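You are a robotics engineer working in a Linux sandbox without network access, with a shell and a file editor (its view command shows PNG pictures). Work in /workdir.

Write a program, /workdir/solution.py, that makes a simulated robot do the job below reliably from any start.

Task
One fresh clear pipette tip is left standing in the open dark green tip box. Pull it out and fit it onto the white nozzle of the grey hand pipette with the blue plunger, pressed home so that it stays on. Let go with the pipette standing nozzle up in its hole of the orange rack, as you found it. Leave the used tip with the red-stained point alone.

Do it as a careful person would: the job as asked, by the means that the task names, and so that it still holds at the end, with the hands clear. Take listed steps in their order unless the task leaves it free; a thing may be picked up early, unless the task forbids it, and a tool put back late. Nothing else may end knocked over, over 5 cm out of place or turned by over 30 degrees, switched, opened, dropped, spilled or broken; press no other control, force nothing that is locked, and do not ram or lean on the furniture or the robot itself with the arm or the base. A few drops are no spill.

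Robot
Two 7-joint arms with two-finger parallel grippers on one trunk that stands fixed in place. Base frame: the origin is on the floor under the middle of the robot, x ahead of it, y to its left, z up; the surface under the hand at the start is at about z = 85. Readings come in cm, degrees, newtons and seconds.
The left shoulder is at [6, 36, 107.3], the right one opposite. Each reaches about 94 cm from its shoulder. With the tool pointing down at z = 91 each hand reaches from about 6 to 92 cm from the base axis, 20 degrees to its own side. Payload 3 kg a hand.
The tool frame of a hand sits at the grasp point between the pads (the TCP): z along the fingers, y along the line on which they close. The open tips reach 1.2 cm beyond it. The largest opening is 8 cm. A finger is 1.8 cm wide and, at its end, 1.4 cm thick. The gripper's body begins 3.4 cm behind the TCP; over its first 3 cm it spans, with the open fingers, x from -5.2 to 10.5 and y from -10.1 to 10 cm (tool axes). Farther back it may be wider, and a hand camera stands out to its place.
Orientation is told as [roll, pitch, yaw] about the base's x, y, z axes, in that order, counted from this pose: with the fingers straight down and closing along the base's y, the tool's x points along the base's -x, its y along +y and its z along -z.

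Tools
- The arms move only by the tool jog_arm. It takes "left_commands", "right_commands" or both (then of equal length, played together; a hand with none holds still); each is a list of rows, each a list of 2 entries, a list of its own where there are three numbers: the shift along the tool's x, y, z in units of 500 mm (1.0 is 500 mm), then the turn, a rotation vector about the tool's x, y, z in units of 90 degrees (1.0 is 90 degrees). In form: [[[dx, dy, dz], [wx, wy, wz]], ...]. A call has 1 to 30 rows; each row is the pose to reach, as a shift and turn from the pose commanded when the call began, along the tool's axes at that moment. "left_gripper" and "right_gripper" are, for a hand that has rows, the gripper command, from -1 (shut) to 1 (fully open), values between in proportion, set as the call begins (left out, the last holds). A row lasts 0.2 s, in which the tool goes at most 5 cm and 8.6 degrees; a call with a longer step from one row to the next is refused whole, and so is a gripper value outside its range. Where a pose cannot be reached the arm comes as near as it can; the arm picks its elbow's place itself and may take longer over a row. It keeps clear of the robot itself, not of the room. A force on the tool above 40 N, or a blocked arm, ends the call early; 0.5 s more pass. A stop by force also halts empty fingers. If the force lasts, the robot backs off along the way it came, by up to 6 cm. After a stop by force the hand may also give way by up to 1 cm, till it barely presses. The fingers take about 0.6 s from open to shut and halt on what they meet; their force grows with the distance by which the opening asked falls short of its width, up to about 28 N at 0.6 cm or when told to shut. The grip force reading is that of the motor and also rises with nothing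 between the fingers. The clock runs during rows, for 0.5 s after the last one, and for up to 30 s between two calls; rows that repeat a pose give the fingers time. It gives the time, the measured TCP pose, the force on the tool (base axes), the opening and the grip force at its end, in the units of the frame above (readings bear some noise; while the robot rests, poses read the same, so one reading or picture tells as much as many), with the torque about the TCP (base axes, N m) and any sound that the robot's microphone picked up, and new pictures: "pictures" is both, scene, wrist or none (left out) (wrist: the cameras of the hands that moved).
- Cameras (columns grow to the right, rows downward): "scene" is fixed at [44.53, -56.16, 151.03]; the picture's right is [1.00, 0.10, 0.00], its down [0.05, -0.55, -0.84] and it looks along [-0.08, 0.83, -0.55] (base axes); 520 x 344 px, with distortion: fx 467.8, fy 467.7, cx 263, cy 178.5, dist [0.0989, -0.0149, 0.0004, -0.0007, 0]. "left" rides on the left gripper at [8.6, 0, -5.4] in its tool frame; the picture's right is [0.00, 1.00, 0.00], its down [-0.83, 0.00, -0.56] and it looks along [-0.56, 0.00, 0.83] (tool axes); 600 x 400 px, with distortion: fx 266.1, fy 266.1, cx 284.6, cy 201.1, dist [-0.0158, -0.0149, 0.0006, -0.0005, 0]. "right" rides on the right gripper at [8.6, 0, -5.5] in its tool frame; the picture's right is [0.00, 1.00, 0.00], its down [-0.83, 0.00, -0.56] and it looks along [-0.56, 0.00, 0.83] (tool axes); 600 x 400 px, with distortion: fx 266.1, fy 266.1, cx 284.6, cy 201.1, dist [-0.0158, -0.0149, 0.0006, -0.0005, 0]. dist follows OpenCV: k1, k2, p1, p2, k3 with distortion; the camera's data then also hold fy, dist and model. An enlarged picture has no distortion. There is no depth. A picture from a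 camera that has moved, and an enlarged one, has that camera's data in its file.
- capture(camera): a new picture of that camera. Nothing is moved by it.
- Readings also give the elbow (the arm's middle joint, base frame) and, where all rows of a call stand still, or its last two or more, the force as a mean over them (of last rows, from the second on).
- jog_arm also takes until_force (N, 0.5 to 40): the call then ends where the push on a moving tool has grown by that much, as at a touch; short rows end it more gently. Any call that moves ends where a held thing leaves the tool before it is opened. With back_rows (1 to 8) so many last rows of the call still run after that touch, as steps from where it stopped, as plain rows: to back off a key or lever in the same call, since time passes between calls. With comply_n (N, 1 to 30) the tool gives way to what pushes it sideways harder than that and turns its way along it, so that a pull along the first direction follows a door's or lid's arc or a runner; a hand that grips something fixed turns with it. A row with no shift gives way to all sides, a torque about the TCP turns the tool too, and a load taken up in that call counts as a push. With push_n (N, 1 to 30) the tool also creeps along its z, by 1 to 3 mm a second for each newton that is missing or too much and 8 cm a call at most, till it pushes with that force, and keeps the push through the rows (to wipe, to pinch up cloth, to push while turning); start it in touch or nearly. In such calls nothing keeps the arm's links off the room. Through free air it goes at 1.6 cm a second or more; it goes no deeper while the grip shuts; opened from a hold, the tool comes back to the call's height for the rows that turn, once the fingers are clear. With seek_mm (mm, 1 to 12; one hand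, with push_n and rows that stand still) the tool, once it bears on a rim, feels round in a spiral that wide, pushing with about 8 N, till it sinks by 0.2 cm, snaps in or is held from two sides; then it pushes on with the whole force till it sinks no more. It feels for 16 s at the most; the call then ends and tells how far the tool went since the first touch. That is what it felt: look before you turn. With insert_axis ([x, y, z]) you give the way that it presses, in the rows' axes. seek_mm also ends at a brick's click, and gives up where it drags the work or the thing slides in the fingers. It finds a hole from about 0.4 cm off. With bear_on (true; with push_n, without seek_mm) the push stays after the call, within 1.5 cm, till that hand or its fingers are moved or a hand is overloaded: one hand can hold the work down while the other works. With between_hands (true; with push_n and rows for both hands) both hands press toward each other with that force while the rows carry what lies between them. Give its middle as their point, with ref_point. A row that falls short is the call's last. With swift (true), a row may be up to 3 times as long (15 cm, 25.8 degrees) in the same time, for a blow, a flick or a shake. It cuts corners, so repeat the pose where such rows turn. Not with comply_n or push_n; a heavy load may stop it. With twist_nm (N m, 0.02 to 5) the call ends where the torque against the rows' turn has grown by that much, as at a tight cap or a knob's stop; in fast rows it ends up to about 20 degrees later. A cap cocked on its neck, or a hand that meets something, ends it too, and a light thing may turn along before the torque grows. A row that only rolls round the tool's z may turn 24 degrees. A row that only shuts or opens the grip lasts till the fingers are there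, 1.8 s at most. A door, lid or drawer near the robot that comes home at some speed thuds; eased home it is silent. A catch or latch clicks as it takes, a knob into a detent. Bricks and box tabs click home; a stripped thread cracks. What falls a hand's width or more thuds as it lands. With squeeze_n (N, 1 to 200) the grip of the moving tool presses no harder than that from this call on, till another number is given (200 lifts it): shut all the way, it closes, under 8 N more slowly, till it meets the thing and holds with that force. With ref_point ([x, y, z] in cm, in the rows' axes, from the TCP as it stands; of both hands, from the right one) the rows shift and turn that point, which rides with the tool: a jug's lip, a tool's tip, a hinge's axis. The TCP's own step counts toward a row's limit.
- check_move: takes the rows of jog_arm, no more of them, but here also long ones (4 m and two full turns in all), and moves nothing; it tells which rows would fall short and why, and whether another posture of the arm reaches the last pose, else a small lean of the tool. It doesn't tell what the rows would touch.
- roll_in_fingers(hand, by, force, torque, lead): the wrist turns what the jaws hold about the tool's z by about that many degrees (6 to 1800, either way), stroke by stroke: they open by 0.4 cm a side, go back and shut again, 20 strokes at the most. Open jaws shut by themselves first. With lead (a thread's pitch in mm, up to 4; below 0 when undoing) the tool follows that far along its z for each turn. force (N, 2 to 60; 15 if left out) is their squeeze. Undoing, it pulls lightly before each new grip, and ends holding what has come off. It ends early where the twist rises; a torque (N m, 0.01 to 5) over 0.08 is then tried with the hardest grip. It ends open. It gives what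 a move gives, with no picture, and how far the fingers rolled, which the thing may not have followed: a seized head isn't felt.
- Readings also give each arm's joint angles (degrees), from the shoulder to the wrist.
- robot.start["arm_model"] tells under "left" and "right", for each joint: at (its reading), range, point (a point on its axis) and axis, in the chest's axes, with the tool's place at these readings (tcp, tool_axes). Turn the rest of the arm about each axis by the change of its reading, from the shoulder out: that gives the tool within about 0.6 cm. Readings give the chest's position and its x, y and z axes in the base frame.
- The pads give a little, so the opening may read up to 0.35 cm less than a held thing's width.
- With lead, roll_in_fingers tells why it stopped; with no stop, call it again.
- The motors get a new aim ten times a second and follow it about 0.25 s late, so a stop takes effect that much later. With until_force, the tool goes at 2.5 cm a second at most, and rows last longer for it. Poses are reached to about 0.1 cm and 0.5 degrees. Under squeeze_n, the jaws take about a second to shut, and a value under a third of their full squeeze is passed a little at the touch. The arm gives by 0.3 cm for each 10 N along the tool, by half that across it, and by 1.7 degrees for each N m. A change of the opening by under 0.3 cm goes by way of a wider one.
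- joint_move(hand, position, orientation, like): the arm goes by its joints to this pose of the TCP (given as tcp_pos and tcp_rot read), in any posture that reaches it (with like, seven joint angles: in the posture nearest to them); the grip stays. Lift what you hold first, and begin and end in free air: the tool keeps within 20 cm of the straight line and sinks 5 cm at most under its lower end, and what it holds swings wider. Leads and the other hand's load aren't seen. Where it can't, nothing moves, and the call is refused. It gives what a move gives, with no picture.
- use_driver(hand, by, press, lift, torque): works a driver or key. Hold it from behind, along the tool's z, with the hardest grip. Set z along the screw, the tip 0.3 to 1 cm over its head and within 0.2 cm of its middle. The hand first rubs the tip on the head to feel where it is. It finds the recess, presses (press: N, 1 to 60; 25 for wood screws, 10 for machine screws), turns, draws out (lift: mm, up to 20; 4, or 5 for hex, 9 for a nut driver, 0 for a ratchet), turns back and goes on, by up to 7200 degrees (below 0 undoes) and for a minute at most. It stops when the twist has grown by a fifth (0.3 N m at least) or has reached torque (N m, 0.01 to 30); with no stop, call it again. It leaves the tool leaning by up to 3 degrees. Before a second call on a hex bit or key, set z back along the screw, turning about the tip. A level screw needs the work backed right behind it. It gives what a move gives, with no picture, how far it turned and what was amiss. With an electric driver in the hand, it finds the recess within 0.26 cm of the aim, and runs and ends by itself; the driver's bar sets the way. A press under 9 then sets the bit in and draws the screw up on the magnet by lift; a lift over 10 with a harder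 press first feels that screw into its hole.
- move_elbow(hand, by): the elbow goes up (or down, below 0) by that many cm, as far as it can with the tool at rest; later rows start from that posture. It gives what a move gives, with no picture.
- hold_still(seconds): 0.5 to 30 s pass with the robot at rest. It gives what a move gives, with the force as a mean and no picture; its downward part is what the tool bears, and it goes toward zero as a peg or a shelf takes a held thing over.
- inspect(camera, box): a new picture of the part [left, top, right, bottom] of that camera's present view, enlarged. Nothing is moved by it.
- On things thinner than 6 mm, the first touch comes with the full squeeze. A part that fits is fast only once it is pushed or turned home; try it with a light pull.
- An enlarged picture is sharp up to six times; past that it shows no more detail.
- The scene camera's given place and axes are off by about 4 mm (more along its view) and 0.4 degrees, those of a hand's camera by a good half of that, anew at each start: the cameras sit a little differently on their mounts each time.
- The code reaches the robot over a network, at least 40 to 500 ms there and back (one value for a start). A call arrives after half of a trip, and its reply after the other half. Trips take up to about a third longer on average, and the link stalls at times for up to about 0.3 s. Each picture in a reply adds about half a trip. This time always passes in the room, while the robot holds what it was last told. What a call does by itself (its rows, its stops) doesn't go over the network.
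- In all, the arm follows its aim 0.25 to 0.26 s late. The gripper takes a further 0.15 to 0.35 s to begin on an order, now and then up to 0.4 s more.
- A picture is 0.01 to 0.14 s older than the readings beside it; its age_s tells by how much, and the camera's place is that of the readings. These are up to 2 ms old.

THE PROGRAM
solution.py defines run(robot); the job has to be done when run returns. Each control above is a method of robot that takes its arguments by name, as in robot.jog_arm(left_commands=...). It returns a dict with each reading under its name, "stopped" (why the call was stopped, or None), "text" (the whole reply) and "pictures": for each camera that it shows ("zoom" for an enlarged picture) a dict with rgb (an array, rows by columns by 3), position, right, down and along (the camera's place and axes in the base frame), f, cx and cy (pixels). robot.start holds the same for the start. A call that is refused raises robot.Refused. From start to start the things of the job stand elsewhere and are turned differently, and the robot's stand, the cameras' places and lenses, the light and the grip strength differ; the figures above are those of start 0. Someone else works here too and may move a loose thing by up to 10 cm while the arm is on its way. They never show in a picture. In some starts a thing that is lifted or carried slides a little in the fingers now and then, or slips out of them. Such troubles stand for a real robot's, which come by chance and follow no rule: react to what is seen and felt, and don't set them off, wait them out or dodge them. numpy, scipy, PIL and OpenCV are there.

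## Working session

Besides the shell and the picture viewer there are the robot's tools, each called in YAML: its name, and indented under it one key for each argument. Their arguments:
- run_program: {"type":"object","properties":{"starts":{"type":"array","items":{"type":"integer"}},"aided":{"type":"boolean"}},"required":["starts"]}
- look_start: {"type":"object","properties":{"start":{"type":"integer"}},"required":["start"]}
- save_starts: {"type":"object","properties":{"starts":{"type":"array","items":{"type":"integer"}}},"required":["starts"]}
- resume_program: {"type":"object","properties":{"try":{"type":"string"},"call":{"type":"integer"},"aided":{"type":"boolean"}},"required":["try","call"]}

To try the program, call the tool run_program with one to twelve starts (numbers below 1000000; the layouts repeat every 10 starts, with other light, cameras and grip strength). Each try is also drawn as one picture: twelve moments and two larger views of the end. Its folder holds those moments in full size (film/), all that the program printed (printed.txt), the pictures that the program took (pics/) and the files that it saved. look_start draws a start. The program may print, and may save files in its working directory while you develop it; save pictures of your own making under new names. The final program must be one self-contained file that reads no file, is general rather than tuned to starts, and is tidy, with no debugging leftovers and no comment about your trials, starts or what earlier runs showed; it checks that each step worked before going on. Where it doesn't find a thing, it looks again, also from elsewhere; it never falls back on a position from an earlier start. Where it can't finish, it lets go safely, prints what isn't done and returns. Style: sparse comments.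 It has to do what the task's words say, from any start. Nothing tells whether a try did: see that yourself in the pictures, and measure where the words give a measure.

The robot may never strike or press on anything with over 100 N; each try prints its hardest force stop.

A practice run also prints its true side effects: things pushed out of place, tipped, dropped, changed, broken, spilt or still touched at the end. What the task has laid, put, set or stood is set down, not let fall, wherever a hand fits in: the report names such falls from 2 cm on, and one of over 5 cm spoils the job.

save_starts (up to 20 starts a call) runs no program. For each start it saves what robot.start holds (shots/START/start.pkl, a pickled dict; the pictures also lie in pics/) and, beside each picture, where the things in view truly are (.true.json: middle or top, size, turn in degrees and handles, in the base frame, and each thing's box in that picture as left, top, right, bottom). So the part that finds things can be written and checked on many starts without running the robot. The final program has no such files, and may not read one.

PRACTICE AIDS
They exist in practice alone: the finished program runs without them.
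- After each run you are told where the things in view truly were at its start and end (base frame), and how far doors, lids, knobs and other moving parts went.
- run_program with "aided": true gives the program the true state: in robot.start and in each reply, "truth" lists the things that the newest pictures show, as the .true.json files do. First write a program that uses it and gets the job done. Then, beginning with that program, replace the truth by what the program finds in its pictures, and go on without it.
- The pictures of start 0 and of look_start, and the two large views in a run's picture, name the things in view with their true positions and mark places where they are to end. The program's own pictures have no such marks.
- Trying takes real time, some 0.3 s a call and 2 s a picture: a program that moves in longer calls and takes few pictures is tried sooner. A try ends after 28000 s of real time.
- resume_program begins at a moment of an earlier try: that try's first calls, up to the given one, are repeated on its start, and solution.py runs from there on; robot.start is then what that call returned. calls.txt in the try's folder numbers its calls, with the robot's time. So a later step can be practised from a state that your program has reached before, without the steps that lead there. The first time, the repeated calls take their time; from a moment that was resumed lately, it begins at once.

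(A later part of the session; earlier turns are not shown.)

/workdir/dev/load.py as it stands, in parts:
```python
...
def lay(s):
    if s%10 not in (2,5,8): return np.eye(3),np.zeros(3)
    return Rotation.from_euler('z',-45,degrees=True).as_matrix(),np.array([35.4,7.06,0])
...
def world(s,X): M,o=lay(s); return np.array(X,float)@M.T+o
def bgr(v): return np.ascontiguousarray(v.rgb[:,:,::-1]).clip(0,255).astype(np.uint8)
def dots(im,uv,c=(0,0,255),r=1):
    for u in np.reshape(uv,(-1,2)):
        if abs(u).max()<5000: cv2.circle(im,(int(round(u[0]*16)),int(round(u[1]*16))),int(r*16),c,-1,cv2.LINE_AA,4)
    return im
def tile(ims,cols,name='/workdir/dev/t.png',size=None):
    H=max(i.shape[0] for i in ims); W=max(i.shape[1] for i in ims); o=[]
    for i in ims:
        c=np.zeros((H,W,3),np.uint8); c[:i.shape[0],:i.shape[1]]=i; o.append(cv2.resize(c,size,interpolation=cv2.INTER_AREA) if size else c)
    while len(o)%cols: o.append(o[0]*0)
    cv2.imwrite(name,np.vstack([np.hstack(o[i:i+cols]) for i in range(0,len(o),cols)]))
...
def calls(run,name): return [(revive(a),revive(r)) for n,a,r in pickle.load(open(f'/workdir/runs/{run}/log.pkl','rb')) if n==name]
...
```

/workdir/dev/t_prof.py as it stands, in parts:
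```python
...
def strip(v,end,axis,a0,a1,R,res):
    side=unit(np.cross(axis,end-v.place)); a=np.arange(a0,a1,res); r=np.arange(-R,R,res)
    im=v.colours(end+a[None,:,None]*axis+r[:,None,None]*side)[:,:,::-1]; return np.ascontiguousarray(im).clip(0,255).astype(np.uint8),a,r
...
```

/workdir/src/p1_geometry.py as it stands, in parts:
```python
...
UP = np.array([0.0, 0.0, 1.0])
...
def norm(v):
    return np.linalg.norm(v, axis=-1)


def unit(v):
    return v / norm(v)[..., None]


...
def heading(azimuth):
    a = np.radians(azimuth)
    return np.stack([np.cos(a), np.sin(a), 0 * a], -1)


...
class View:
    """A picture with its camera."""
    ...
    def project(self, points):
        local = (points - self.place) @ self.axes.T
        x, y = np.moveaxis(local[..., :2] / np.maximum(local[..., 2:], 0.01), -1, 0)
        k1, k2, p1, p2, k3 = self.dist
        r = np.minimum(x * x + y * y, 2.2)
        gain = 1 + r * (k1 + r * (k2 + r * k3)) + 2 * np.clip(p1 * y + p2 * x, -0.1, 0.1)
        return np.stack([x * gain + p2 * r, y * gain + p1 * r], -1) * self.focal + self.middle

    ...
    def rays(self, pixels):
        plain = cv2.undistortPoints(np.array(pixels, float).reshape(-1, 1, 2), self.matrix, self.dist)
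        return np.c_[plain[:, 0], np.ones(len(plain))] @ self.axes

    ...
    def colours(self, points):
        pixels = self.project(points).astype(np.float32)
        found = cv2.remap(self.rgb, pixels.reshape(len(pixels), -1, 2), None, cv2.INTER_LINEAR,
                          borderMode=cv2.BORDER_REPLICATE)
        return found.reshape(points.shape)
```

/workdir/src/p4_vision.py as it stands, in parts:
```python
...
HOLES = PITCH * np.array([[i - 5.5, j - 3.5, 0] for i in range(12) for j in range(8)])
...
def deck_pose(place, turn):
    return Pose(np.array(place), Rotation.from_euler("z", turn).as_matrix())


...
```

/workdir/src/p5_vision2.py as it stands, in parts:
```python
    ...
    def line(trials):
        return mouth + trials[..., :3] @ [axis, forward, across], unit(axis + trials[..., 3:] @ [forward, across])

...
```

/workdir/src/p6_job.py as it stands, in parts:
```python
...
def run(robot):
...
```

View /workdir/dev/t.png

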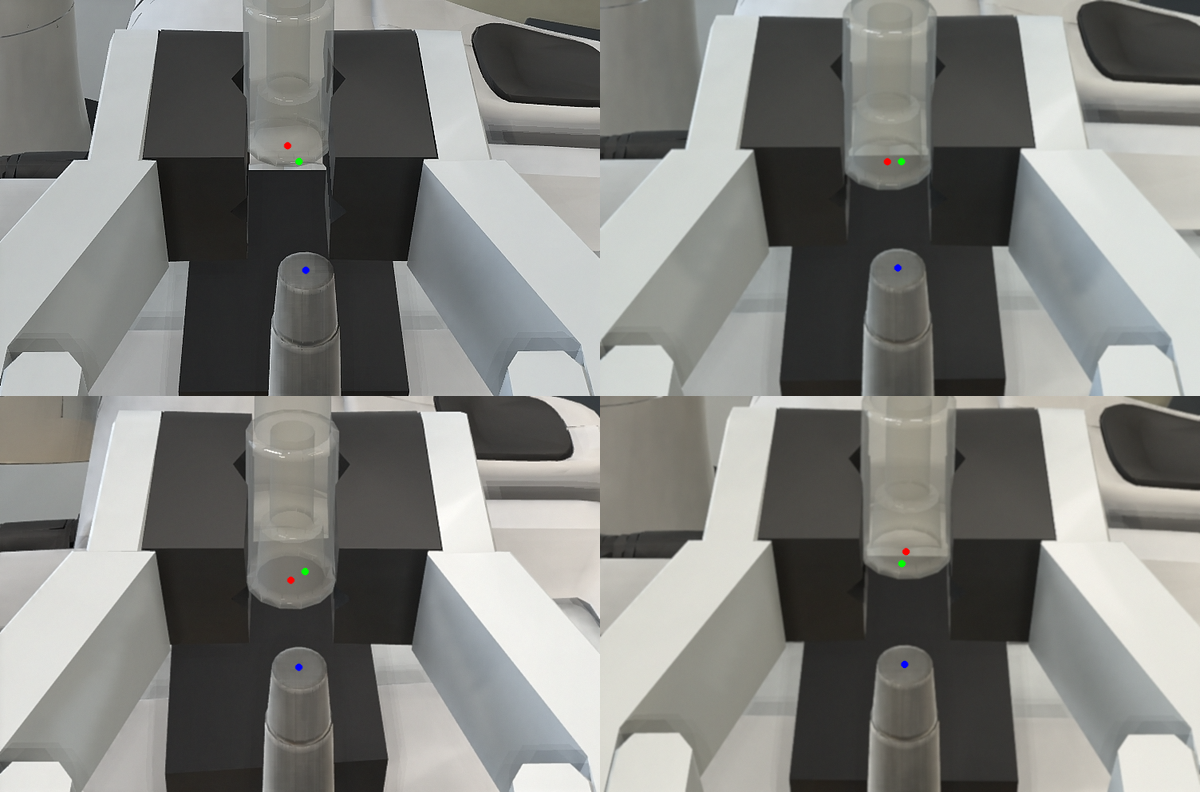

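```bash
cd /workdir; cut -c1-230 runs/018_start14/notes.txt | tail -42 | head -22; cat runs/018_start14/printed.txt | tail -20; echo; cut -c1-230 runs/018_start11/notes.txt | tail -32 | head -16
```

```text
49 80.2 joint right [62.51, 13.31, 108.57] F [0.7, 0.2, -0.7] w 7.99 [17, 27, 22, 92, 40, 44, -82] off 0 
* roomtravel (None right [ 17.48  26.43  21.78  91.98  40.83  43.9  -82.32] left) -> None 0.6s
   truth [('hand ', [46.0, -1.6, 96.7], 0), ('fresh', [62.2, 23.0, 91.2], 180)]
* fit_deck (view [64.52 28.47 94.01]) -> P[64.58 28.48 94.07]az90 0.0s
* find_mouth (view P[64.58 28.48 94.07]az90) -> [62.2  23.25 95.67] 0.0s
52 82.6 jog_a right [62.51, 13.28, 108.6] F [0.8, 0.4, 0.8] w 3.5 [17, 27, 22, 92, 40, 44, -82]  
53 83.8 joint right [62.13, 18.94, 107.6] F [0.3, 0.3, -0.7] w 3.5 [17, 34, 28, 87, 49, 39, -91] off 1 
54 84.8 joint right [62.18, 23.25, 106.67] F [0.6, -0.5, 0.3] w 3.5 [16, 41, 34, 82, 58, 34, -99] off 2 
55 87.3 jog_a right [62.1, 23.21, 97.65] F [-0.9, 0.3, 0.5] w 3.5 [15, 49, 37, 82, 62, 29, -109]  
56 88.9 jog_a right [62.28, 23.29, 96.69] F [0.9, 0.2, -0.8] w 3.5 [16, 51, 37, 82, 62, 29, -110]  
57 90.7 jog_a right [62.18, 23.38, 95.67] F [0.0, -0.5, 0.0] w 3.5 [16, 52, 37, 81, 62, 29, -111]  
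58 92.8 jog_a right [62.18, 23.37, 95.68] F [0.1, -0.4, -1.3] w 0.85 [16, 52, 37, 81, 62, 29, -111]  
59 94.4 jog_a right [62.17, 23.26, 97.67] F [-0.4, -0.9, 0.5] w 0.85 [15, 50, 37, 82, 61, 29, -109]  
60 96.8 jog_a right [62.19, 23.17, 106.55] F [0.9, 0.0, 0.0] w 0.85 [15, 42, 36, 82, 58, 33, -99]  
61 99.0 joint right [70.04, 9.11, 130.33] F [-0.3, 0.2, 0.0] w 0.0 [3, 23, 34, 80, 62, 39, -77] off 1  heard: thud, thud
62 99.8 joint right [70.02, 9.23, 130.31] F [-0.6, 0.4, 0.5] w 0.0 [3, 23, 34, 80, 62, 39, -77] off 27 stopped (right hand): the held thing left the tool; the commanded pose is now the measured one
! roomtravel (None right [-15.35  12.02  27.92 126.23  94.32 113.19  47.76] left) Trouble('the right arm was stopped: stopped (right hand): the held thing left the tool; the commanded pose is now the measured one')
Traceback (most recent call last):
  File "solution.py", line 865, in run
    try: plain_run(Proxy(robot))
         ~~~~~~~~~^^^^^^^^^^^^^^
  File "solution.py", line 813, in run
e(f"the {self.name} arm was stopped: {reply['stopped']}")
<run_path>.Trouble: the right arm was stopped: stopped (right hand): the held thing left the tool; the commanded pose is now the measured one


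55 89.8 jog_a right [62.12, 23.13, 97.64] F [-0.2, -0.9, 0.0] w 3.53 [14, 50, 38, 83, 60, 29, -109]  
56 91.6 jog_a right [62.13, 23.26, 96.54] F [0.3, 0.3, 0.4] w 3.53 [14, 51, 39, 82, 60, 28, -110]  
57 93.3 jog_a right [62.24, 23.24, 95.54] F [0.0, 0.8, 0.1] w 3.53 [14, 52, 39, 82, 60, 28, -111]  
58 95.2 jog_a right [62.24, 23.23, 95.54] F [0.3, -0.1, 0.3] w 0.89 [14, 52, 39, 82, 60, 28, -111]  
59 96.8 jog_a right [62.22, 23.23, 97.65] F [1.1, -0.2, 0.0] w 0.89 [14, 50, 39, 82, 59, 29, -108]  
60 99.3 jog_a right [61.99, 23.33, 106.71] F [0.7, 0.2, -0.1] w 0.89 [14, 42, 38, 83, 56, 32, -98]  
61 103.1 joint right [68.46, -1.64, 142.88] F [-0.4, 0.7, 1.0] w 0.89 [-4, 5, 33, 88, 20, 29, -79] off 1 
62 105.5 joint right [55.29, -0.13, 144.5] F [0.2, 0.6, -0.2] w 0.89 [-10, -18, 41, 103, -15, 35, -54] off 2 
63 107.3 joint right [45.73, -2.3, 143.58] F [0.3, 0.2, 0.1] w 0.89 [-12, -40, 46, 118, -53, 43, -26] off 1 
64 108.5 joint right [44.21, -1.14, 140.42] F [0.9, -0.5, 0.2] w 0.89 [-13, -44, 50, 123, -67, 42, -18] off 1 
65 109.9 joint right [42.9, -0.04, 136.81] F [0.5, 0.2, 0.5] w 0.89 [-6, -40, 52, 129, -88, 52, -8] off 10 
! roomtravel (None right [ -22.17  -69.12   73.62  152.66 -136.37   39.29   24.4 ] left) Trouble('the right arm left its planned way')
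Traceback (most recent call last):
  File "solution.py", line 865, in run
    try: plain_run(Proxy(robot))
         ~~~~~~~~~^^^^^^^^^^^^^^
```

View /workdir/runs/018_start14/film.png

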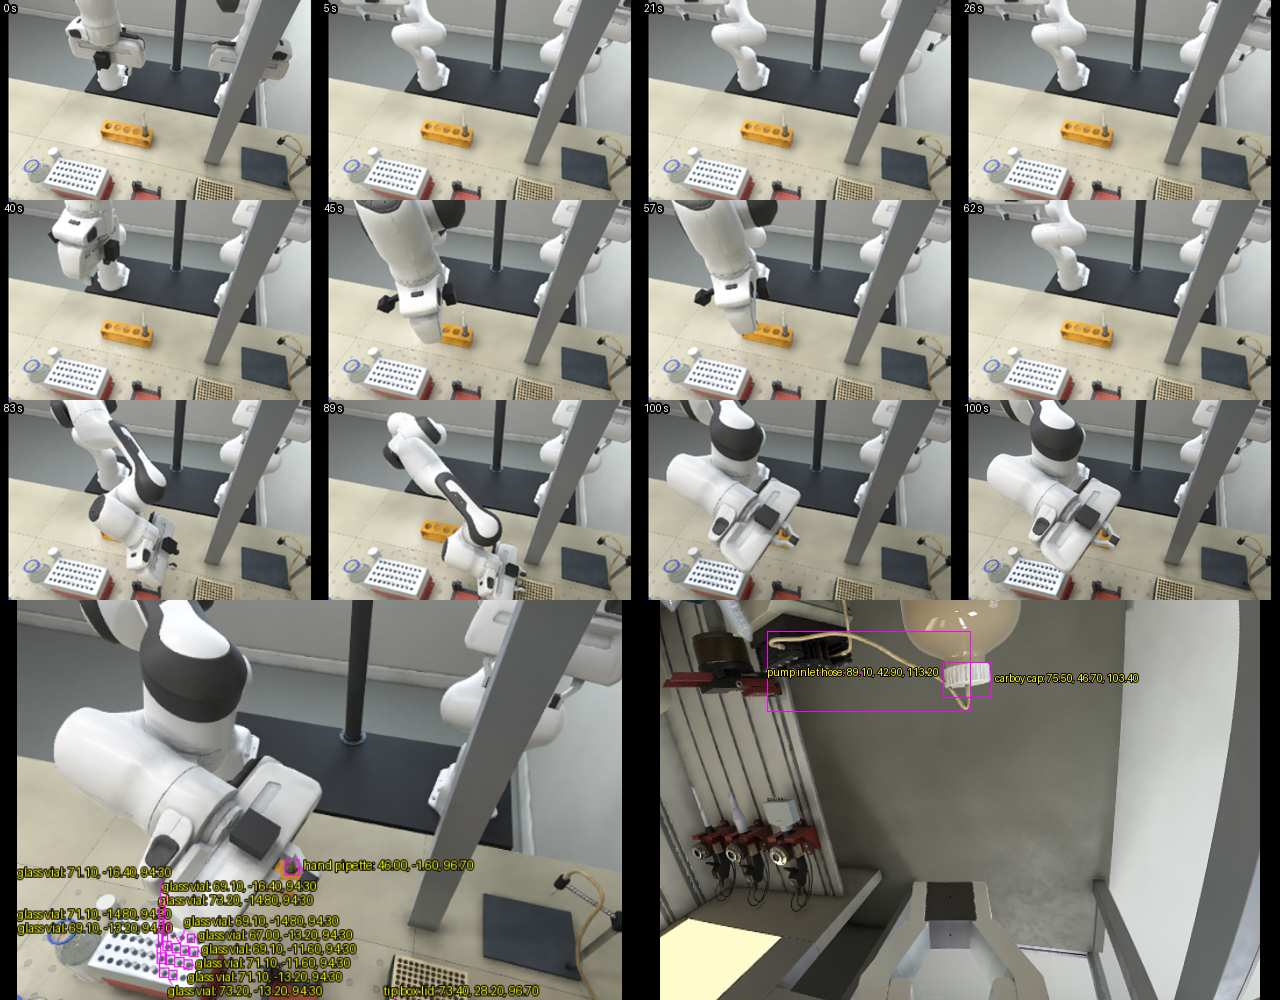

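```bash
cd /workdir; cat > dev/t_a.py <<'E'
exec(open('/workdir/dev/load.py').read())
ims=[]
for s in (1,6,7,8,9,10,11,12,13,14):
    o=''
    for a,r in calls(f'018_start{s}','fit_deck'):
        if r is None: continue
        v=a[0]; T=world(s,[64.6,28.2,94]); e=r.place-T
        d=unit(T-v.place); side=unit(np.cross(d,UP)); up=np.cross(side,d)
        o+=f' | R{norm(T-v.place):.0f} el{np.degrees(np.arcsin(-d[2])):.0f} {e@lay(s)[0]} s{e@side:+.2f} u{e@up:+.2f} d{e@d:+.2f}'
    print(s,o)
    if s in(6,14):
        im=bgr(v); D=deck_pose(T,np.pi/2); dots(im,v.project(D.place+HOLES@D.axes.T),(0,0,255),1.2); dots(im,v.project(np.array([62.225,22.975,95.6])),(0,255,0),2); ims.append(cv2.resize(im,None,fx=2,fy=2,interpolation=cv2.INTER_CUBIC)[150:700])
tile(ims,1)
E
python dev/t_a.py; python - <<'E'
import json
for x in json.load(open('/workdir/shots/0/pics/000_left.true.json')) if False else []: print(x)
E
ls shots/0/pics; python -c "
import json,glob
for f in glob.glob('/workdir/shots/*/pics/*.true.json'):
    d=json.load(open(f)); d=d if isinstance(d,list) else d.get('things',d)
    for x in d:
        if 'tip' in x['name']: print(f[15:19],{k:v for k,v in x.items() if k!='box'})
" | sort | uniq | head -12
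```

```text
1  | R85 el28 [ 0.    0.08 -0.03] s-0.04 u+0.00 d+0.08 | R55 el44 [-0.2   0.25 -0.18] s-0.20 u+0.04 d+0.30 | R28 el26 [-0.15  0.3   0.04] s-0.16 u+0.17 d+0.24
6  | R85 el28 [ 0.36 -0.06  0.01] s+0.34 u+0.08 d+0.13 | R55 el43 [0.07 0.26 0.16] s+0.06 u+0.29 d+0.08 | R28 el28 [-0.06  0.2   0.19] s-0.07 u+0.26 d+0.09
7  | R85 el28 [-0.16  0.23 -0.11] s-0.26 u-0.05 d+0.14 | R55 el43 [-0.1   0.28 -0.08] s-0.10 u+0.13 d+0.26 | R28 el27 [ 0.04  0.27 -0.01] s+0.02 u+0.12 d+0.25
8  | R88 el27 [ 0.11  0.07 -0.48] s+0.05 u-0.37 d+0.32 | R56 el41 [ 0.06  0.08 -0.34] s+0.05 u-0.19 d+0.29 | R27 el26 [ 0.02  0.21 -0.16] s-0.00 u-0.05 d+0.26
9  | R85 el28 [-0.11 -0.02 -0.07] s-0.08 u-0.10 d-0.03 | R55 el43 [ 0.06 -0.1  -0.28] s+0.06 u-0.27 d+0.11 | R28 el26 [-0.05  0.01 -0.14] s-0.05 u-0.12 d+0.07
10  | R85 el28 [ 0.06 -0.04  0.2 ] s+0.07 u+0.18 d-0.09 | R56 el43 [0.14 0.1  0.06] s+0.14 u+0.11 d+0.04 | R28 el26 [0.19 0.11 0.02] s+0.19 u+0.07 d+0.10
11  | R85 el28 [ 0.08  0.02 -0.36] s+0.06 u-0.29 d+0.22 | R55 el43 [-0.01  0.2  -0.24] s-0.01 u-0.04 d+0.30 | R28 el27 [-0.06  0.25  0.  ] s-0.08 u+0.11 d+0.22
12  | R89 el27 [0.15 0.14 0.16] s+0.04 u+0.23 d+0.10 | R57 el42 [-0.07  0.14  0.07] s-0.09 u+0.13 d+0.04 | R28 el27 [-0.06  0.11  0.12] s-0.07 u+0.15 d+0.04
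13  | R86 el28 [ 0.35 -0.12 -0.17] s+0.36 u-0.11 d+0.16 | R56 el43 [ 0.4   0.01 -0.08] s+0.40 u-0.05 d+0.06 | R28 el25 [ 0.23  0.11 -0.1 ] s+0.23 u-0.04 d+0.15
14  | R85 el28 [ 0.18  0.13 -0.09] s+0.07 u+0.02 d+0.22 | R55 el43 [-0.08  0.27  0.01] s-0.07 u+0.19 d+0.19 | R28 el26 [-0.02  0.28  0.07] s-0.04 u+0.19 d+0.22
000_left.json
000_left.png
000_left.true.json
000_right.json
000_right.png
000_right.true.json
000_scene.json
000_scene.png
000_scene.true.json
0/pi {'name': 'fresh pipette tip', 'centre': [62.2, 23.0, 91.2], 'size': [1.0, 1.0, 8.8], 'yaw': -90.0, 'tilt': 180, 'foot_top_z': [86.8, 95.6]}
1/pi {'name': 'fresh pipette tip', 'centre': [62.2, 23.0, 91.2], 'size': [1.0, 1.0, 8.8], 'yaw': -90.0, 'tilt': 180, 'foot_top_z': [86.8, 95.6]}
1/pi {'name': 'used pipette tip', 'centre': [56.7, -25.7, 85.3], 'size': [1.0, 1.0, 8.8], 'yaw': -160.0, 'tilt': 93, 'foot_top_z': [84.4, 86.2]}
10/p {'name': 'fresh pipette tip', 'centre': [62.2, 23.0, 91.2], 'size': [1.0, 1.0, 8.8], 'yaw': -90.0, 'tilt': 180, 'foot_top_z': [86.8, 95.6]}
10/p {'name': 'used pipette tip', 'centre': [56.7, -25.7, 85.3], 'size': [1.0, 1.0, 8.8], 'yaw': -160.0, 'tilt': 93, 'foot_top_z': [84.4, 86.2]}
102/ {'name': 'used pipette tip', 'centre': [57.3, -51.2, 85.3], 'size': [1.0, 1.0, 8.8], 'yaw': 155.0, 'tilt': 93, 'foot_top_z': [84.4, 86.2]}
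104/ {'name': 'fresh pipette tip', 'centre': [62.2, 23.0, 91.2], 'size': [1.0, 1.0, 8.8], 'yaw': -90.0, 'tilt': 180, 'foot_top_z': [86.8, 95.6]}
104/ {'name': 'used pipette tip', 'centre': [56.7, -25.7, 85.3], 'size': [1.0, 1.0, 8.8], 'yaw': -160.0, 'tilt': 93, 'foot_top_z': [84.4, 86.2]}
108/ {'name': 'used pipette tip', 'centre': [57.3, -51.2, 85.3], 'size': [1.0, 1.0, 8.8], 'yaw': 155.0, 'tilt': 93, 'foot_top_z': [84.4, 86.2]}
112/ {'name': 'used pipette tip', 'centre': [57.3, -51.2, 85.3], 'size': [1.0, 1.0, 8.8], 'yaw': 155.0, 'tilt': 93, 'foot_top_z': [84.4, 86.2]}
120/ {'name': 'fresh pipette tip', 'centre': [62.2, 23.0, 91.2], 'size': [1.0, 1.0, 8.8], 'yaw': -90.0, 'tilt': 180, 'foot_top_z': [86.8, 95.6]}
120/ {'name': 'tip box lid', 'centre': [73.5, 28.2, 96.7], 'handles': [[72.6, 28.2, 102.3]], 'moves': 'turns', 'axis': [0.0, 1.0, 0.0], 'pivot': [69.6, 28.2, 92.7], 'now': 110.0, 'shut_open': [0.0, 115.0]}
```

View /workdir/dev/t.png

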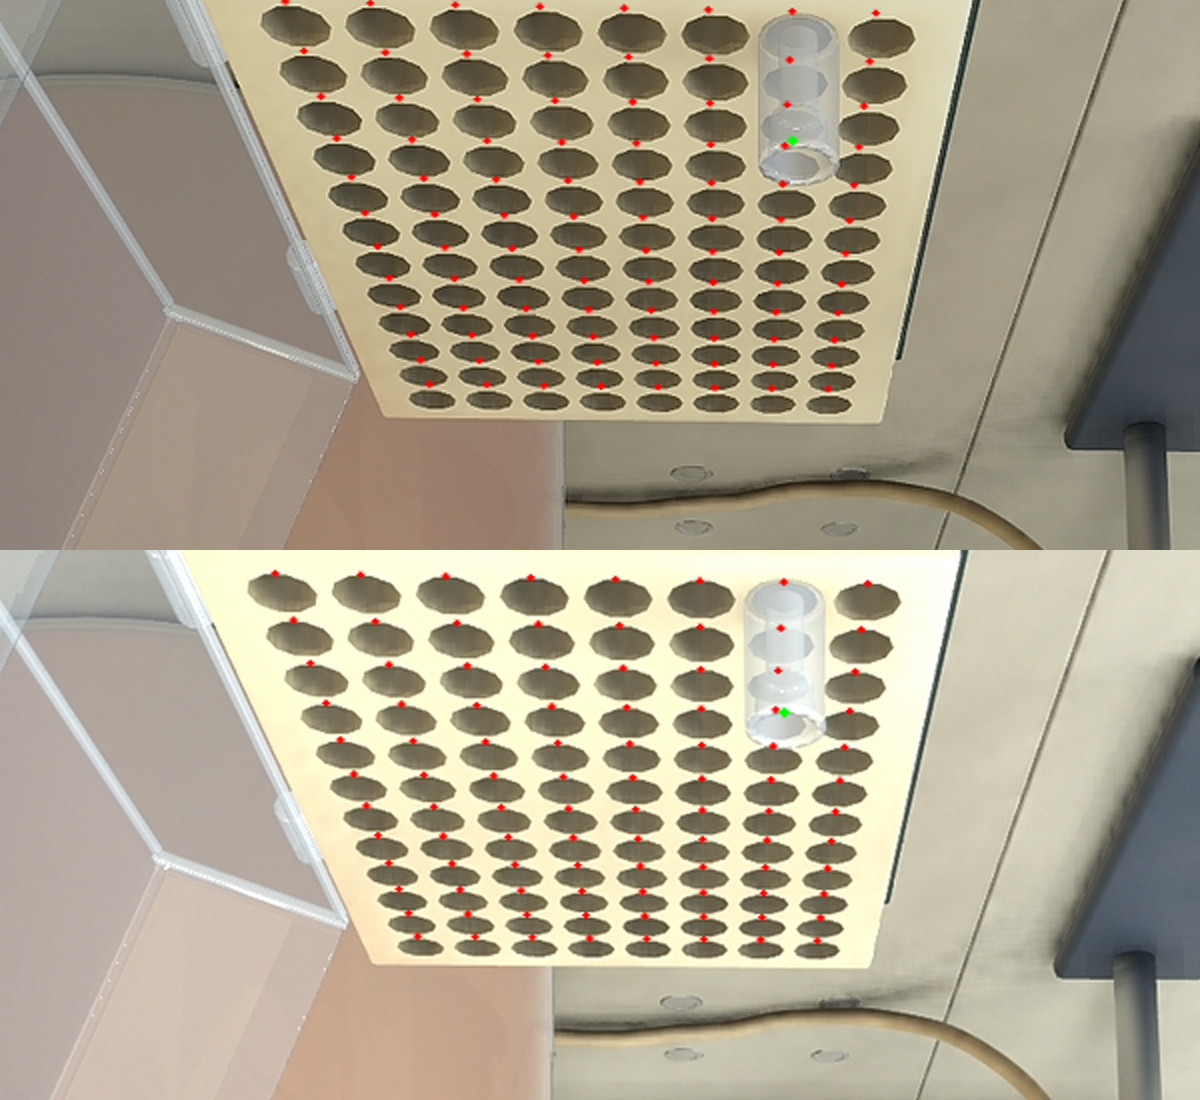

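```bash
cd /workdir; for d in runs/01[2-8]_*; do echo -n "$d: "; grep -oE "^[0-9]+ [0-9.]+ .* right .* w 0\.[0-9]+" $d/notes.txt | awk '{w=$NF; if (w-p>0.015||p-w>0.015) printf "%s@%s:%s  ", $1,$2,w; p=w}'; echo; done; ls runs/009_start0 runs/010_start4; head -c 1500 runs/010_start4/printed.txt; sed -n '58,64p' runs/018_start14/calls.txt | cut -c1-300
```

```text
runs/012_start1: 57@90.8:0.89  
runs/012_start5: 58@92.2:0.87  
runs/013_start1: 
runs/014_start1: 
runs/015_start1: 
runs/018_start1: 58@93.6:0.9  112@164.2:0.86  
runs/018_start10: 58@90.2:0.88  
runs/018_start11: 58@95.2:0.89  
runs/018_start12: 58@95.8:0.87  
runs/018_start13: 58@111.4:0.89  
runs/018_start14: 58@92.8:0.85  61@99.0:0.0  
runs/018_start6: 58@99.4:0.89  64@110.4:0.78  
runs/018_start7: 58@102.5:0.85  
runs/018_start8: 58@94.0:0.88  
runs/018_start9: 58@116.4:0.89  
runs/009_start0:
calls.txt
film
film.png
log.pkl
pics
printed.txt
solution.py
x_box0.png
x_pad_left-1.png
x_pad_left1.png
x_pad_right-1.png
x_pad_right1.png
x_pip0.png
x_pip3.png
x_v0.png
x_v1.png
x_v2.png
x_v3.png
x_v4.png
x_v5.png
x_v6.png

runs/010_start4:
calls.txt
film
film.png
log.pkl
pics
printed.txt
solution.py
x_b2.png
x_b2z.png
x_end.png
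pre t  4.02 [('fresh', [62.2, 23.0, 91.2], 180), ('hand ', [46.0, -1.6, 96.7], 0)]
up t  0.85 [('fresh', [62.2, 23.0, 102.3], 180), ('hand ', [46.0, -1.6, 96.7], 0)]
flip t  0.85 [('fresh', [50.0, -8.1, 129.2], 0), ('hand ', [46.0, -1.6, 96.7], 0)]
lpre t  0.84 [('fresh', [50.1, -8.1, 129.2], 0), ('hand ', [46.0, -1.6, 96.7], 0)]
over t  0.84 [('fresh', [46.0, -1.6, 111.5], 0), ('hand ', [45.9, -1.7, 97.2], 0)]
True [0.1, 0.0, 10.3]
[-0.3, -0.9, 1.2]
rel t  3.94 [('fresh', [45.9, -1.8, 110.0], 1), ('hand ', [45.9, -1.7, 97.2], 0)]
end t  3.94 [('fresh', [46.0, -1.7, 109.6], 1), ('hand ', [46.0, -1.7, 96.7], 0)]
58 92.8 s jog_arm
59 94.4 s jog_arm
60 96.8 s jog_arm
61 99.0 s joint_move
62 99.8 s joint_movegrep: runs/013_start1/notes.txt: No such file or directory
grep: runs/014_start1/notes.txt: No such file or directory
grep: runs/015_start1/notes.txt: No such file or directory
```

```bash
cd /workdir; cat > dev/t_a.py <<'E'
exec(open('/workdir/dev/load.py').read())
ims=[]
for s in (1,6,7,8,9,10,12,13):
    (a,r)=calls(f'018_start{s}','fit_tip')[1]
    v=a[1]; im=bgr(v); print(im.shape, v.focal)
    u=int(v.project(r[0])[0]); ims.append(cv2.resize(im[:,u-36:u+36],None,fx=2.4,fy=2.4,interpolation=cv2.INTER_CUBIC))
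tile(ims,8)
E
python dev/t_a.py
```

```text
(396, 600, 3) [281.2 281.2]
(396, 600, 3) [276. 276.]
(396, 600, 3) [280.6 280.6]
(396, 600, 3) [256.7 256.7]
(396, 600, 3) [283.3 283.3]
(396, 600, 3) [298.4 298.4]
(396, 600, 3) [289.2 289.2]
(396, 600, 3) [314.7 314.7]
```

View /workdir/dev/t.png

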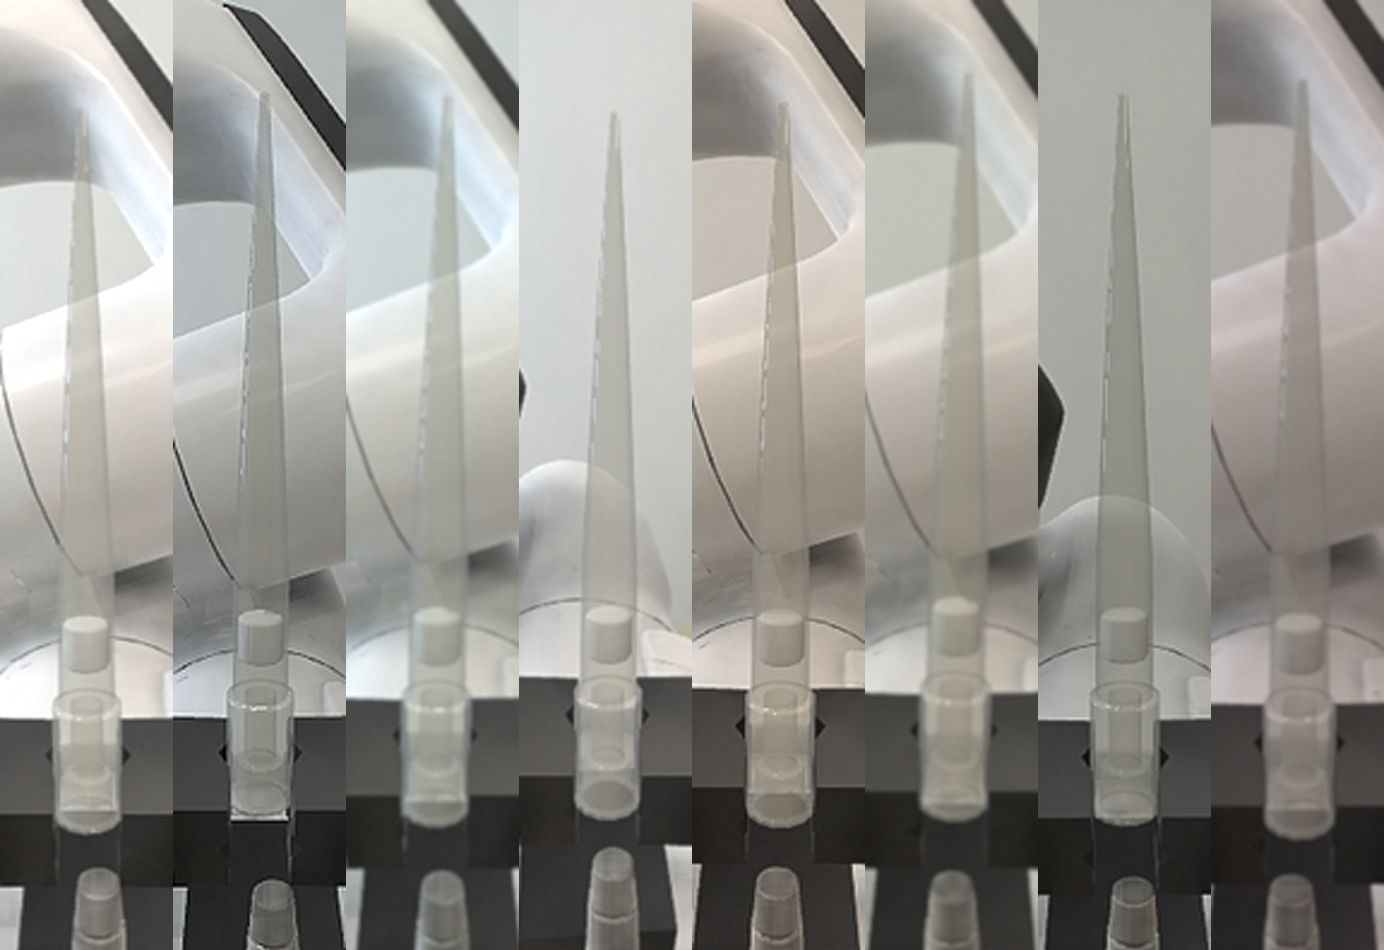

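```bash
cd /workdir; cat > dev/t_b.py <<'E'
exec(open('/workdir/dev/load.py').read())
import re
def data(run):
    s=int(run.split('start')[1]); out=[]
    est=calls(run,'find_mouth')[-1][1]; err=world(s,[62.225,22.975,95.6])-est
    lines=open(f'/workdir/runs/{run}/notes.txt').read().split('\n')
    tr=[eval(lines[i-1].strip()[6:]) for i,l in enumerate(lines) if 'fit_nozzle' in l]
    for k,(a,r) in enumerate(calls(run,'fit_tip')[:2]):
        t={n:(np.array(c),tl) for n,c,tl in tr[k]}
        out.append((s,a,r,t,err))
    return out
D=sum((data(f'018_start{s}') for s in (1,6,7,8,9,10,12,13)),[])
if __name__=='__main__':
  ims=[]
  for s,a,r,t,err in D[1::2]:
    close,wide,m,ax,ac,_=a; fw=np.cross(ac,ax)
    if fw@(m-close.place)<0: fw=-fw
    e=err@lay(s)[0]; 
    m0=m+fw*(e@heading(80))-e[2]*UP+ac*((r[0]-m)@ac)
    print(s,'fit-prior f,a',round((r[0]-m0)@fw,2),round((r[0]-m0)@ax,2),'truth centre f,a',round((t['fresh'][0]-m0)@fw,2),round((t['fresh'][0]-m0)@ax-4.4,2),t['fresh'][1], 'lat truth',round((t['fresh'][0]-m)@ac,2),'lat fit',round((r[0]-m)@ac,2))
    S,U=np.meshgrid(np.arange(9.3,-.6,-.01),np.arange(-.75,.75,.01),indexing='ij')
    im=wide.colours(m0+S[...,None]*ax+U[...,None]*ac)[:,:,::-1].clip(0,255).astype(np.uint8).copy()
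    for x in (0,1.6,2,2.5,3,8.8): cv2.line(im,(0,int((9.3-x)*100)),(15,int((9.3-x)*100)),(0,0,255))
    ims.append(im)
  tile(ims,8)
E
python dev/t_b.py
```

```text
1 fit-prior f,a 0.14 -0.03 truth centre f,a 0.04 0.02 1 lat truth -0.07 lat fit -0.09
6 fit-prior f,a 0.35 -0.1 truth centre f,a 0.04 -0.1 4 lat truth -0.02 lat fit -0.11
7 fit-prior f,a 0.11 0.11 truth centre f,a 0.01 0.05 1 lat truth 0.1 lat fit -0.14
8 fit-prior f,a 0.13 0.12 truth centre f,a -0.01 0.03 1 lat truth 0.07 lat fit -0.14
9 fit-prior f,a -0.23 0.3 truth centre f,a 0.1 0.01 0 lat truth 0.03 lat fit 0.13
10 fit-prior f,a -0.03 0.22 truth centre f,a -0.07 -0.02 2 lat truth 0.08 lat fit 0.04
12 fit-prior f,a -0.0 0.03 truth centre f,a -0.02 -0.04 0 lat truth -0.07 lat fit -0.14
13 fit-prior f,a -0.11 0.18 truth centre f,a -0.13 -0.02 3 lat truth -0.02 lat fit 0.04
```

View /workdir/dev/t.png

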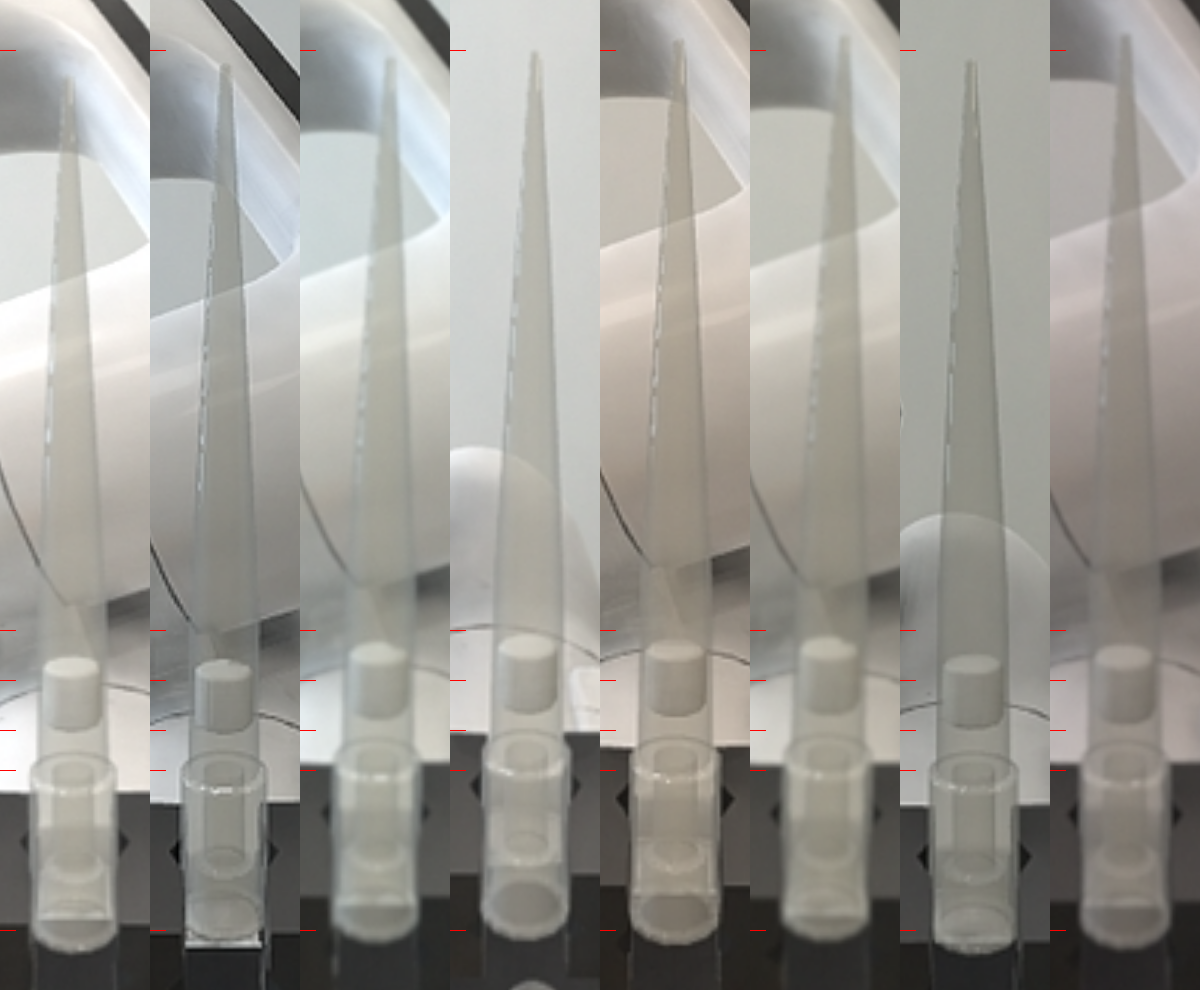

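```bash
cd /workdir; ls runs/018_start8/pics | tail -22; cat > dev/t_c.py <<'E'
exec(open('/workdir/dev/load.py').read())
import json
def V(f):
    d=json.load(open(f[:-4]+'.json')); d['rgb']=cv2.imread(f)[:,:,::-1]; return View(d),d
for s in (1,7,8,9,10,12):
    fs=sorted(glob.glob(f'/workdir/runs/018_start{s}/pics/*.png')+glob.glob(f'/workdir/runs/018_start{s}/pics/*.jpg'))
    raw=[f for f in fs if 'zoom' not in f][-2]; zs=[f for f in fs if 'zoom' in f][-3:-1]
    r,d=V(raw)
    if s==1: print({k:v for k,v in d.items() if k!='rgb'})
    for f in zs:
        z,d=V(f)
        if s==1: print({k:v for k,v in d.items() if k!='rgb'})
        uv=np.stack(np.meshgrid(np.arange(z.size[0]),np.arange(z.size[1])),-1).reshape(-1,2)
        P=(z.place+10*z.rays(uv)).reshape(z.size[1],z.size[0],3)
        w=r.colours(P).mean(2); g=cv2.GaussianBlur(z.rgb.mean(2),(0,0),z.focal[0]/400)
        M=np.eye(2,3,dtype=np.float32); cv2.findTransformECC(w,g,M,cv2.MOTION_AFFINE,(3,100,1e-6))
        print(s,raw[-16:],f[-16:],'shift cm',(M@[300,200,1]-[300,200])*10/z.focal[0],'scale',M[0,0],M[1,1])
E
python dev/t_c.py
```

```text
063_zoom.json
063_zoom.png
102_left.json
102_left.png
104_left.json
104_left.png
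115_right.json
115_right.png
116_zoom.json
116_zoom.png
117_zoom.json
117_zoom.png
120_right.json
120_right.png
121_zoom.json
121_zoom.png
122_zoom.json
122_zoom.png
150_right.json
150_right.png
151_zoom.json
151_zoom.png
{'position': [49.35, -9.08, 112.85], 'right': [0.8988, 0.4384, -0.0004], 'down': [0.0694, -0.1431, -0.9873], 'along': [-0.4329, 0.8873, -0.1591], 'f': 266.1, 'cx': 284.6, 'cy': 201.1, 'fy': 266.1, 'dist': [-0.0158, -0.0149, 0.0006, -0.0005, 0], 'model': 'radial', 'age_s': 0.122}
{'position': [49.38, -9.07, 112.83], 'right': [0.899, 0.4379, -0.0002], 'down': [0.0695, -0.1431, -0.9872], 'along': [-0.4324, 0.8875, -0.1592], 'f': 281.2, 'cx': 295.8, 'cy': 217.6, 'age_s': 0.109}
1 cs/124_right.png ics/125_zoom.png shift cm [0.04 0.04] scale 1.0001847 1.0006245
{'position': [49.38, -9.06, 112.83], 'right': [0.8989, 0.4382, -0.0], 'down': [0.0697, -0.1429, -0.9873], 'along': [-0.4327, 0.8874, -0.1591], 'f': 905.5, 'cx': 289.4, 'cy': -217.8, 'age_s': 0.118}
1 cs/124_right.png ics/126_zoom.png shift cm [0.06 0.04] scale 1.001004 1.0025395
7 cs/124_right.png ics/125_zoom.png shift cm [0.01 0.01] scale 1.0000747 1.0006274
7 cs/124_right.png ics/126_zoom.png shift cm [0.02 0.03] scale 1.002237 1.0049294
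8 cs/120_right.png ics/121_zoom.png shift cm [0.   0.01] scale 0.99997234 1.0004048
8 cs/120_right.png ics/122_zoom.png shift cm [0.02 0.02] scale 1.0021645 1.0017835
9 cs/127_right.png ics/128_zoom.png shift cm [0. 0.] scale 1.0004233 1.0012302
9 cs/127_right.png ics/129_zoom.png shift cm [0.02 0.01] scale 1.0023035 1.0026364
10 cs/119_right.png ics/120_zoom.png shift cm [0.01 0.01] scale 1.0000039 1.0007141
10 cs/119_right.png ics/121_zoom.png shift cm [0.02 0.02] scale 1.0030998 1.0049058
12 cs/125_right.png ics/126_zoom.png shift cm [0.01 0.01] scale 1.0000893 1.0002958
12 cs/125_right.png ics/127_zoom.png shift cm [0.02 0.02] scale 1.0011522 1.0029219
```

```bash
cd /workdir; cat > dev/t_c.py <<'E'
__name__='x'
exec(open('/workdir/dev/t_b.py').read())
for s,a,r,t,err in D:
    (v0,p0,w0),c=calls(f'018_start{s}','camera_correction')[0]
    close,wide,m,ax,ac,_=a
    rel=(p0.place-(v0.place+p0.axes@c))@v0.axes.T
    tcp=close.place+rel@close.axes
    print(s,'cam tcp - reading',round((tcp-m)@ac,2),'fit - cam tcp',round((r[0]-tcp)@ac,2),'truth-camtcp',round((t['fresh'][0]-tcp)@ac,2),'across z',round(close.axes[0,2],3),'fit tilt',round(r[1]@ac,3),c)
E
python dev/t_c.py
```

```text
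1 cam tcp - reading -0.15 fit - cam tcp 0.02 truth-camtcp 0.12 across z -0.0 fit tilt -0.009 [-0.08  0.03  0.05]
1 cam tcp - reading -0.11 fit - cam tcp 0.02 truth-camtcp 0.04 across z -0.0 fit tilt -0.008 [-0.08  0.03  0.05]
6 cam tcp - reading -0.14 fit - cam tcp 0.01 truth-camtcp 0.17 across z 0.001 fit tilt -0.001 [-0.55 -0.15  0.01]
6 cam tcp - reading -0.12 fit - cam tcp 0.01 truth-camtcp 0.1 across z 0.001 fit tilt 0.001 [-0.55 -0.15  0.01]
7 cam tcp - reading -0.12 fit - cam tcp -0.0 truth-camtcp 0.22 across z -0.002 fit tilt 0.018 [-0.06 -0.07  0.1 ]
7 cam tcp - reading -0.14 fit - cam tcp 0.0 truth-camtcp 0.25 across z -0.002 fit tilt 0.017 [-0.06 -0.07  0.1 ]
8 cam tcp - reading -0.15 fit - cam tcp 0.0 truth-camtcp 0.22 across z -0.004 fit tilt 0.01 [-0.32 -0.15  0.69]
8 cam tcp - reading -0.15 fit - cam tcp 0.0 truth-camtcp 0.22 across z -0.004 fit tilt 0.01 [-0.32 -0.15  0.69]
9 cam tcp - reading 0.1 fit - cam tcp 0.01 truth-camtcp -0.12 across z 0.003 fit tilt 0.003 [-0.22  0.04  0.18]
9 cam tcp - reading 0.12 fit - cam tcp 0.01 truth-camtcp -0.09 across z 0.003 fit tilt 0.003 [-0.22  0.04  0.18]
10 cam tcp - reading 0.03 fit - cam tcp 0.0 truth-camtcp 0.09 across z 0.003 fit tilt 0.018 [ 0.26 -0.06 -0.18]
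10 cam tcp - reading 0.04 fit - cam tcp 0.01 truth-camtcp 0.04 across z 0.003 fit tilt 0.019 [ 0.26 -0.06 -0.18]
12 cam tcp - reading -0.15 fit - cam tcp 0.0 truth-camtcp 0.13 across z 0.0 fit tilt -0.005 [-0.18 -0.17 -0.  ]
12 cam tcp - reading -0.15 fit - cam tcp 0.01 truth-camtcp 0.08 across z 0.0 fit tilt -0.008 [-0.18 -0.17 -0.  ]
13 cam tcp - reading 0.03 fit - cam tcp 0.02 truth-camtcp -0.03 across z 0.0 fit tilt 0.001 [ 0.52 -0.19 -0.25]
13 cam tcp - reading 0.03 fit - cam tcp 0.02 truth-camtcp -0.04 across z 0.001 fit tilt 0.001 [ 0.52 -0.19 -0.25]
```

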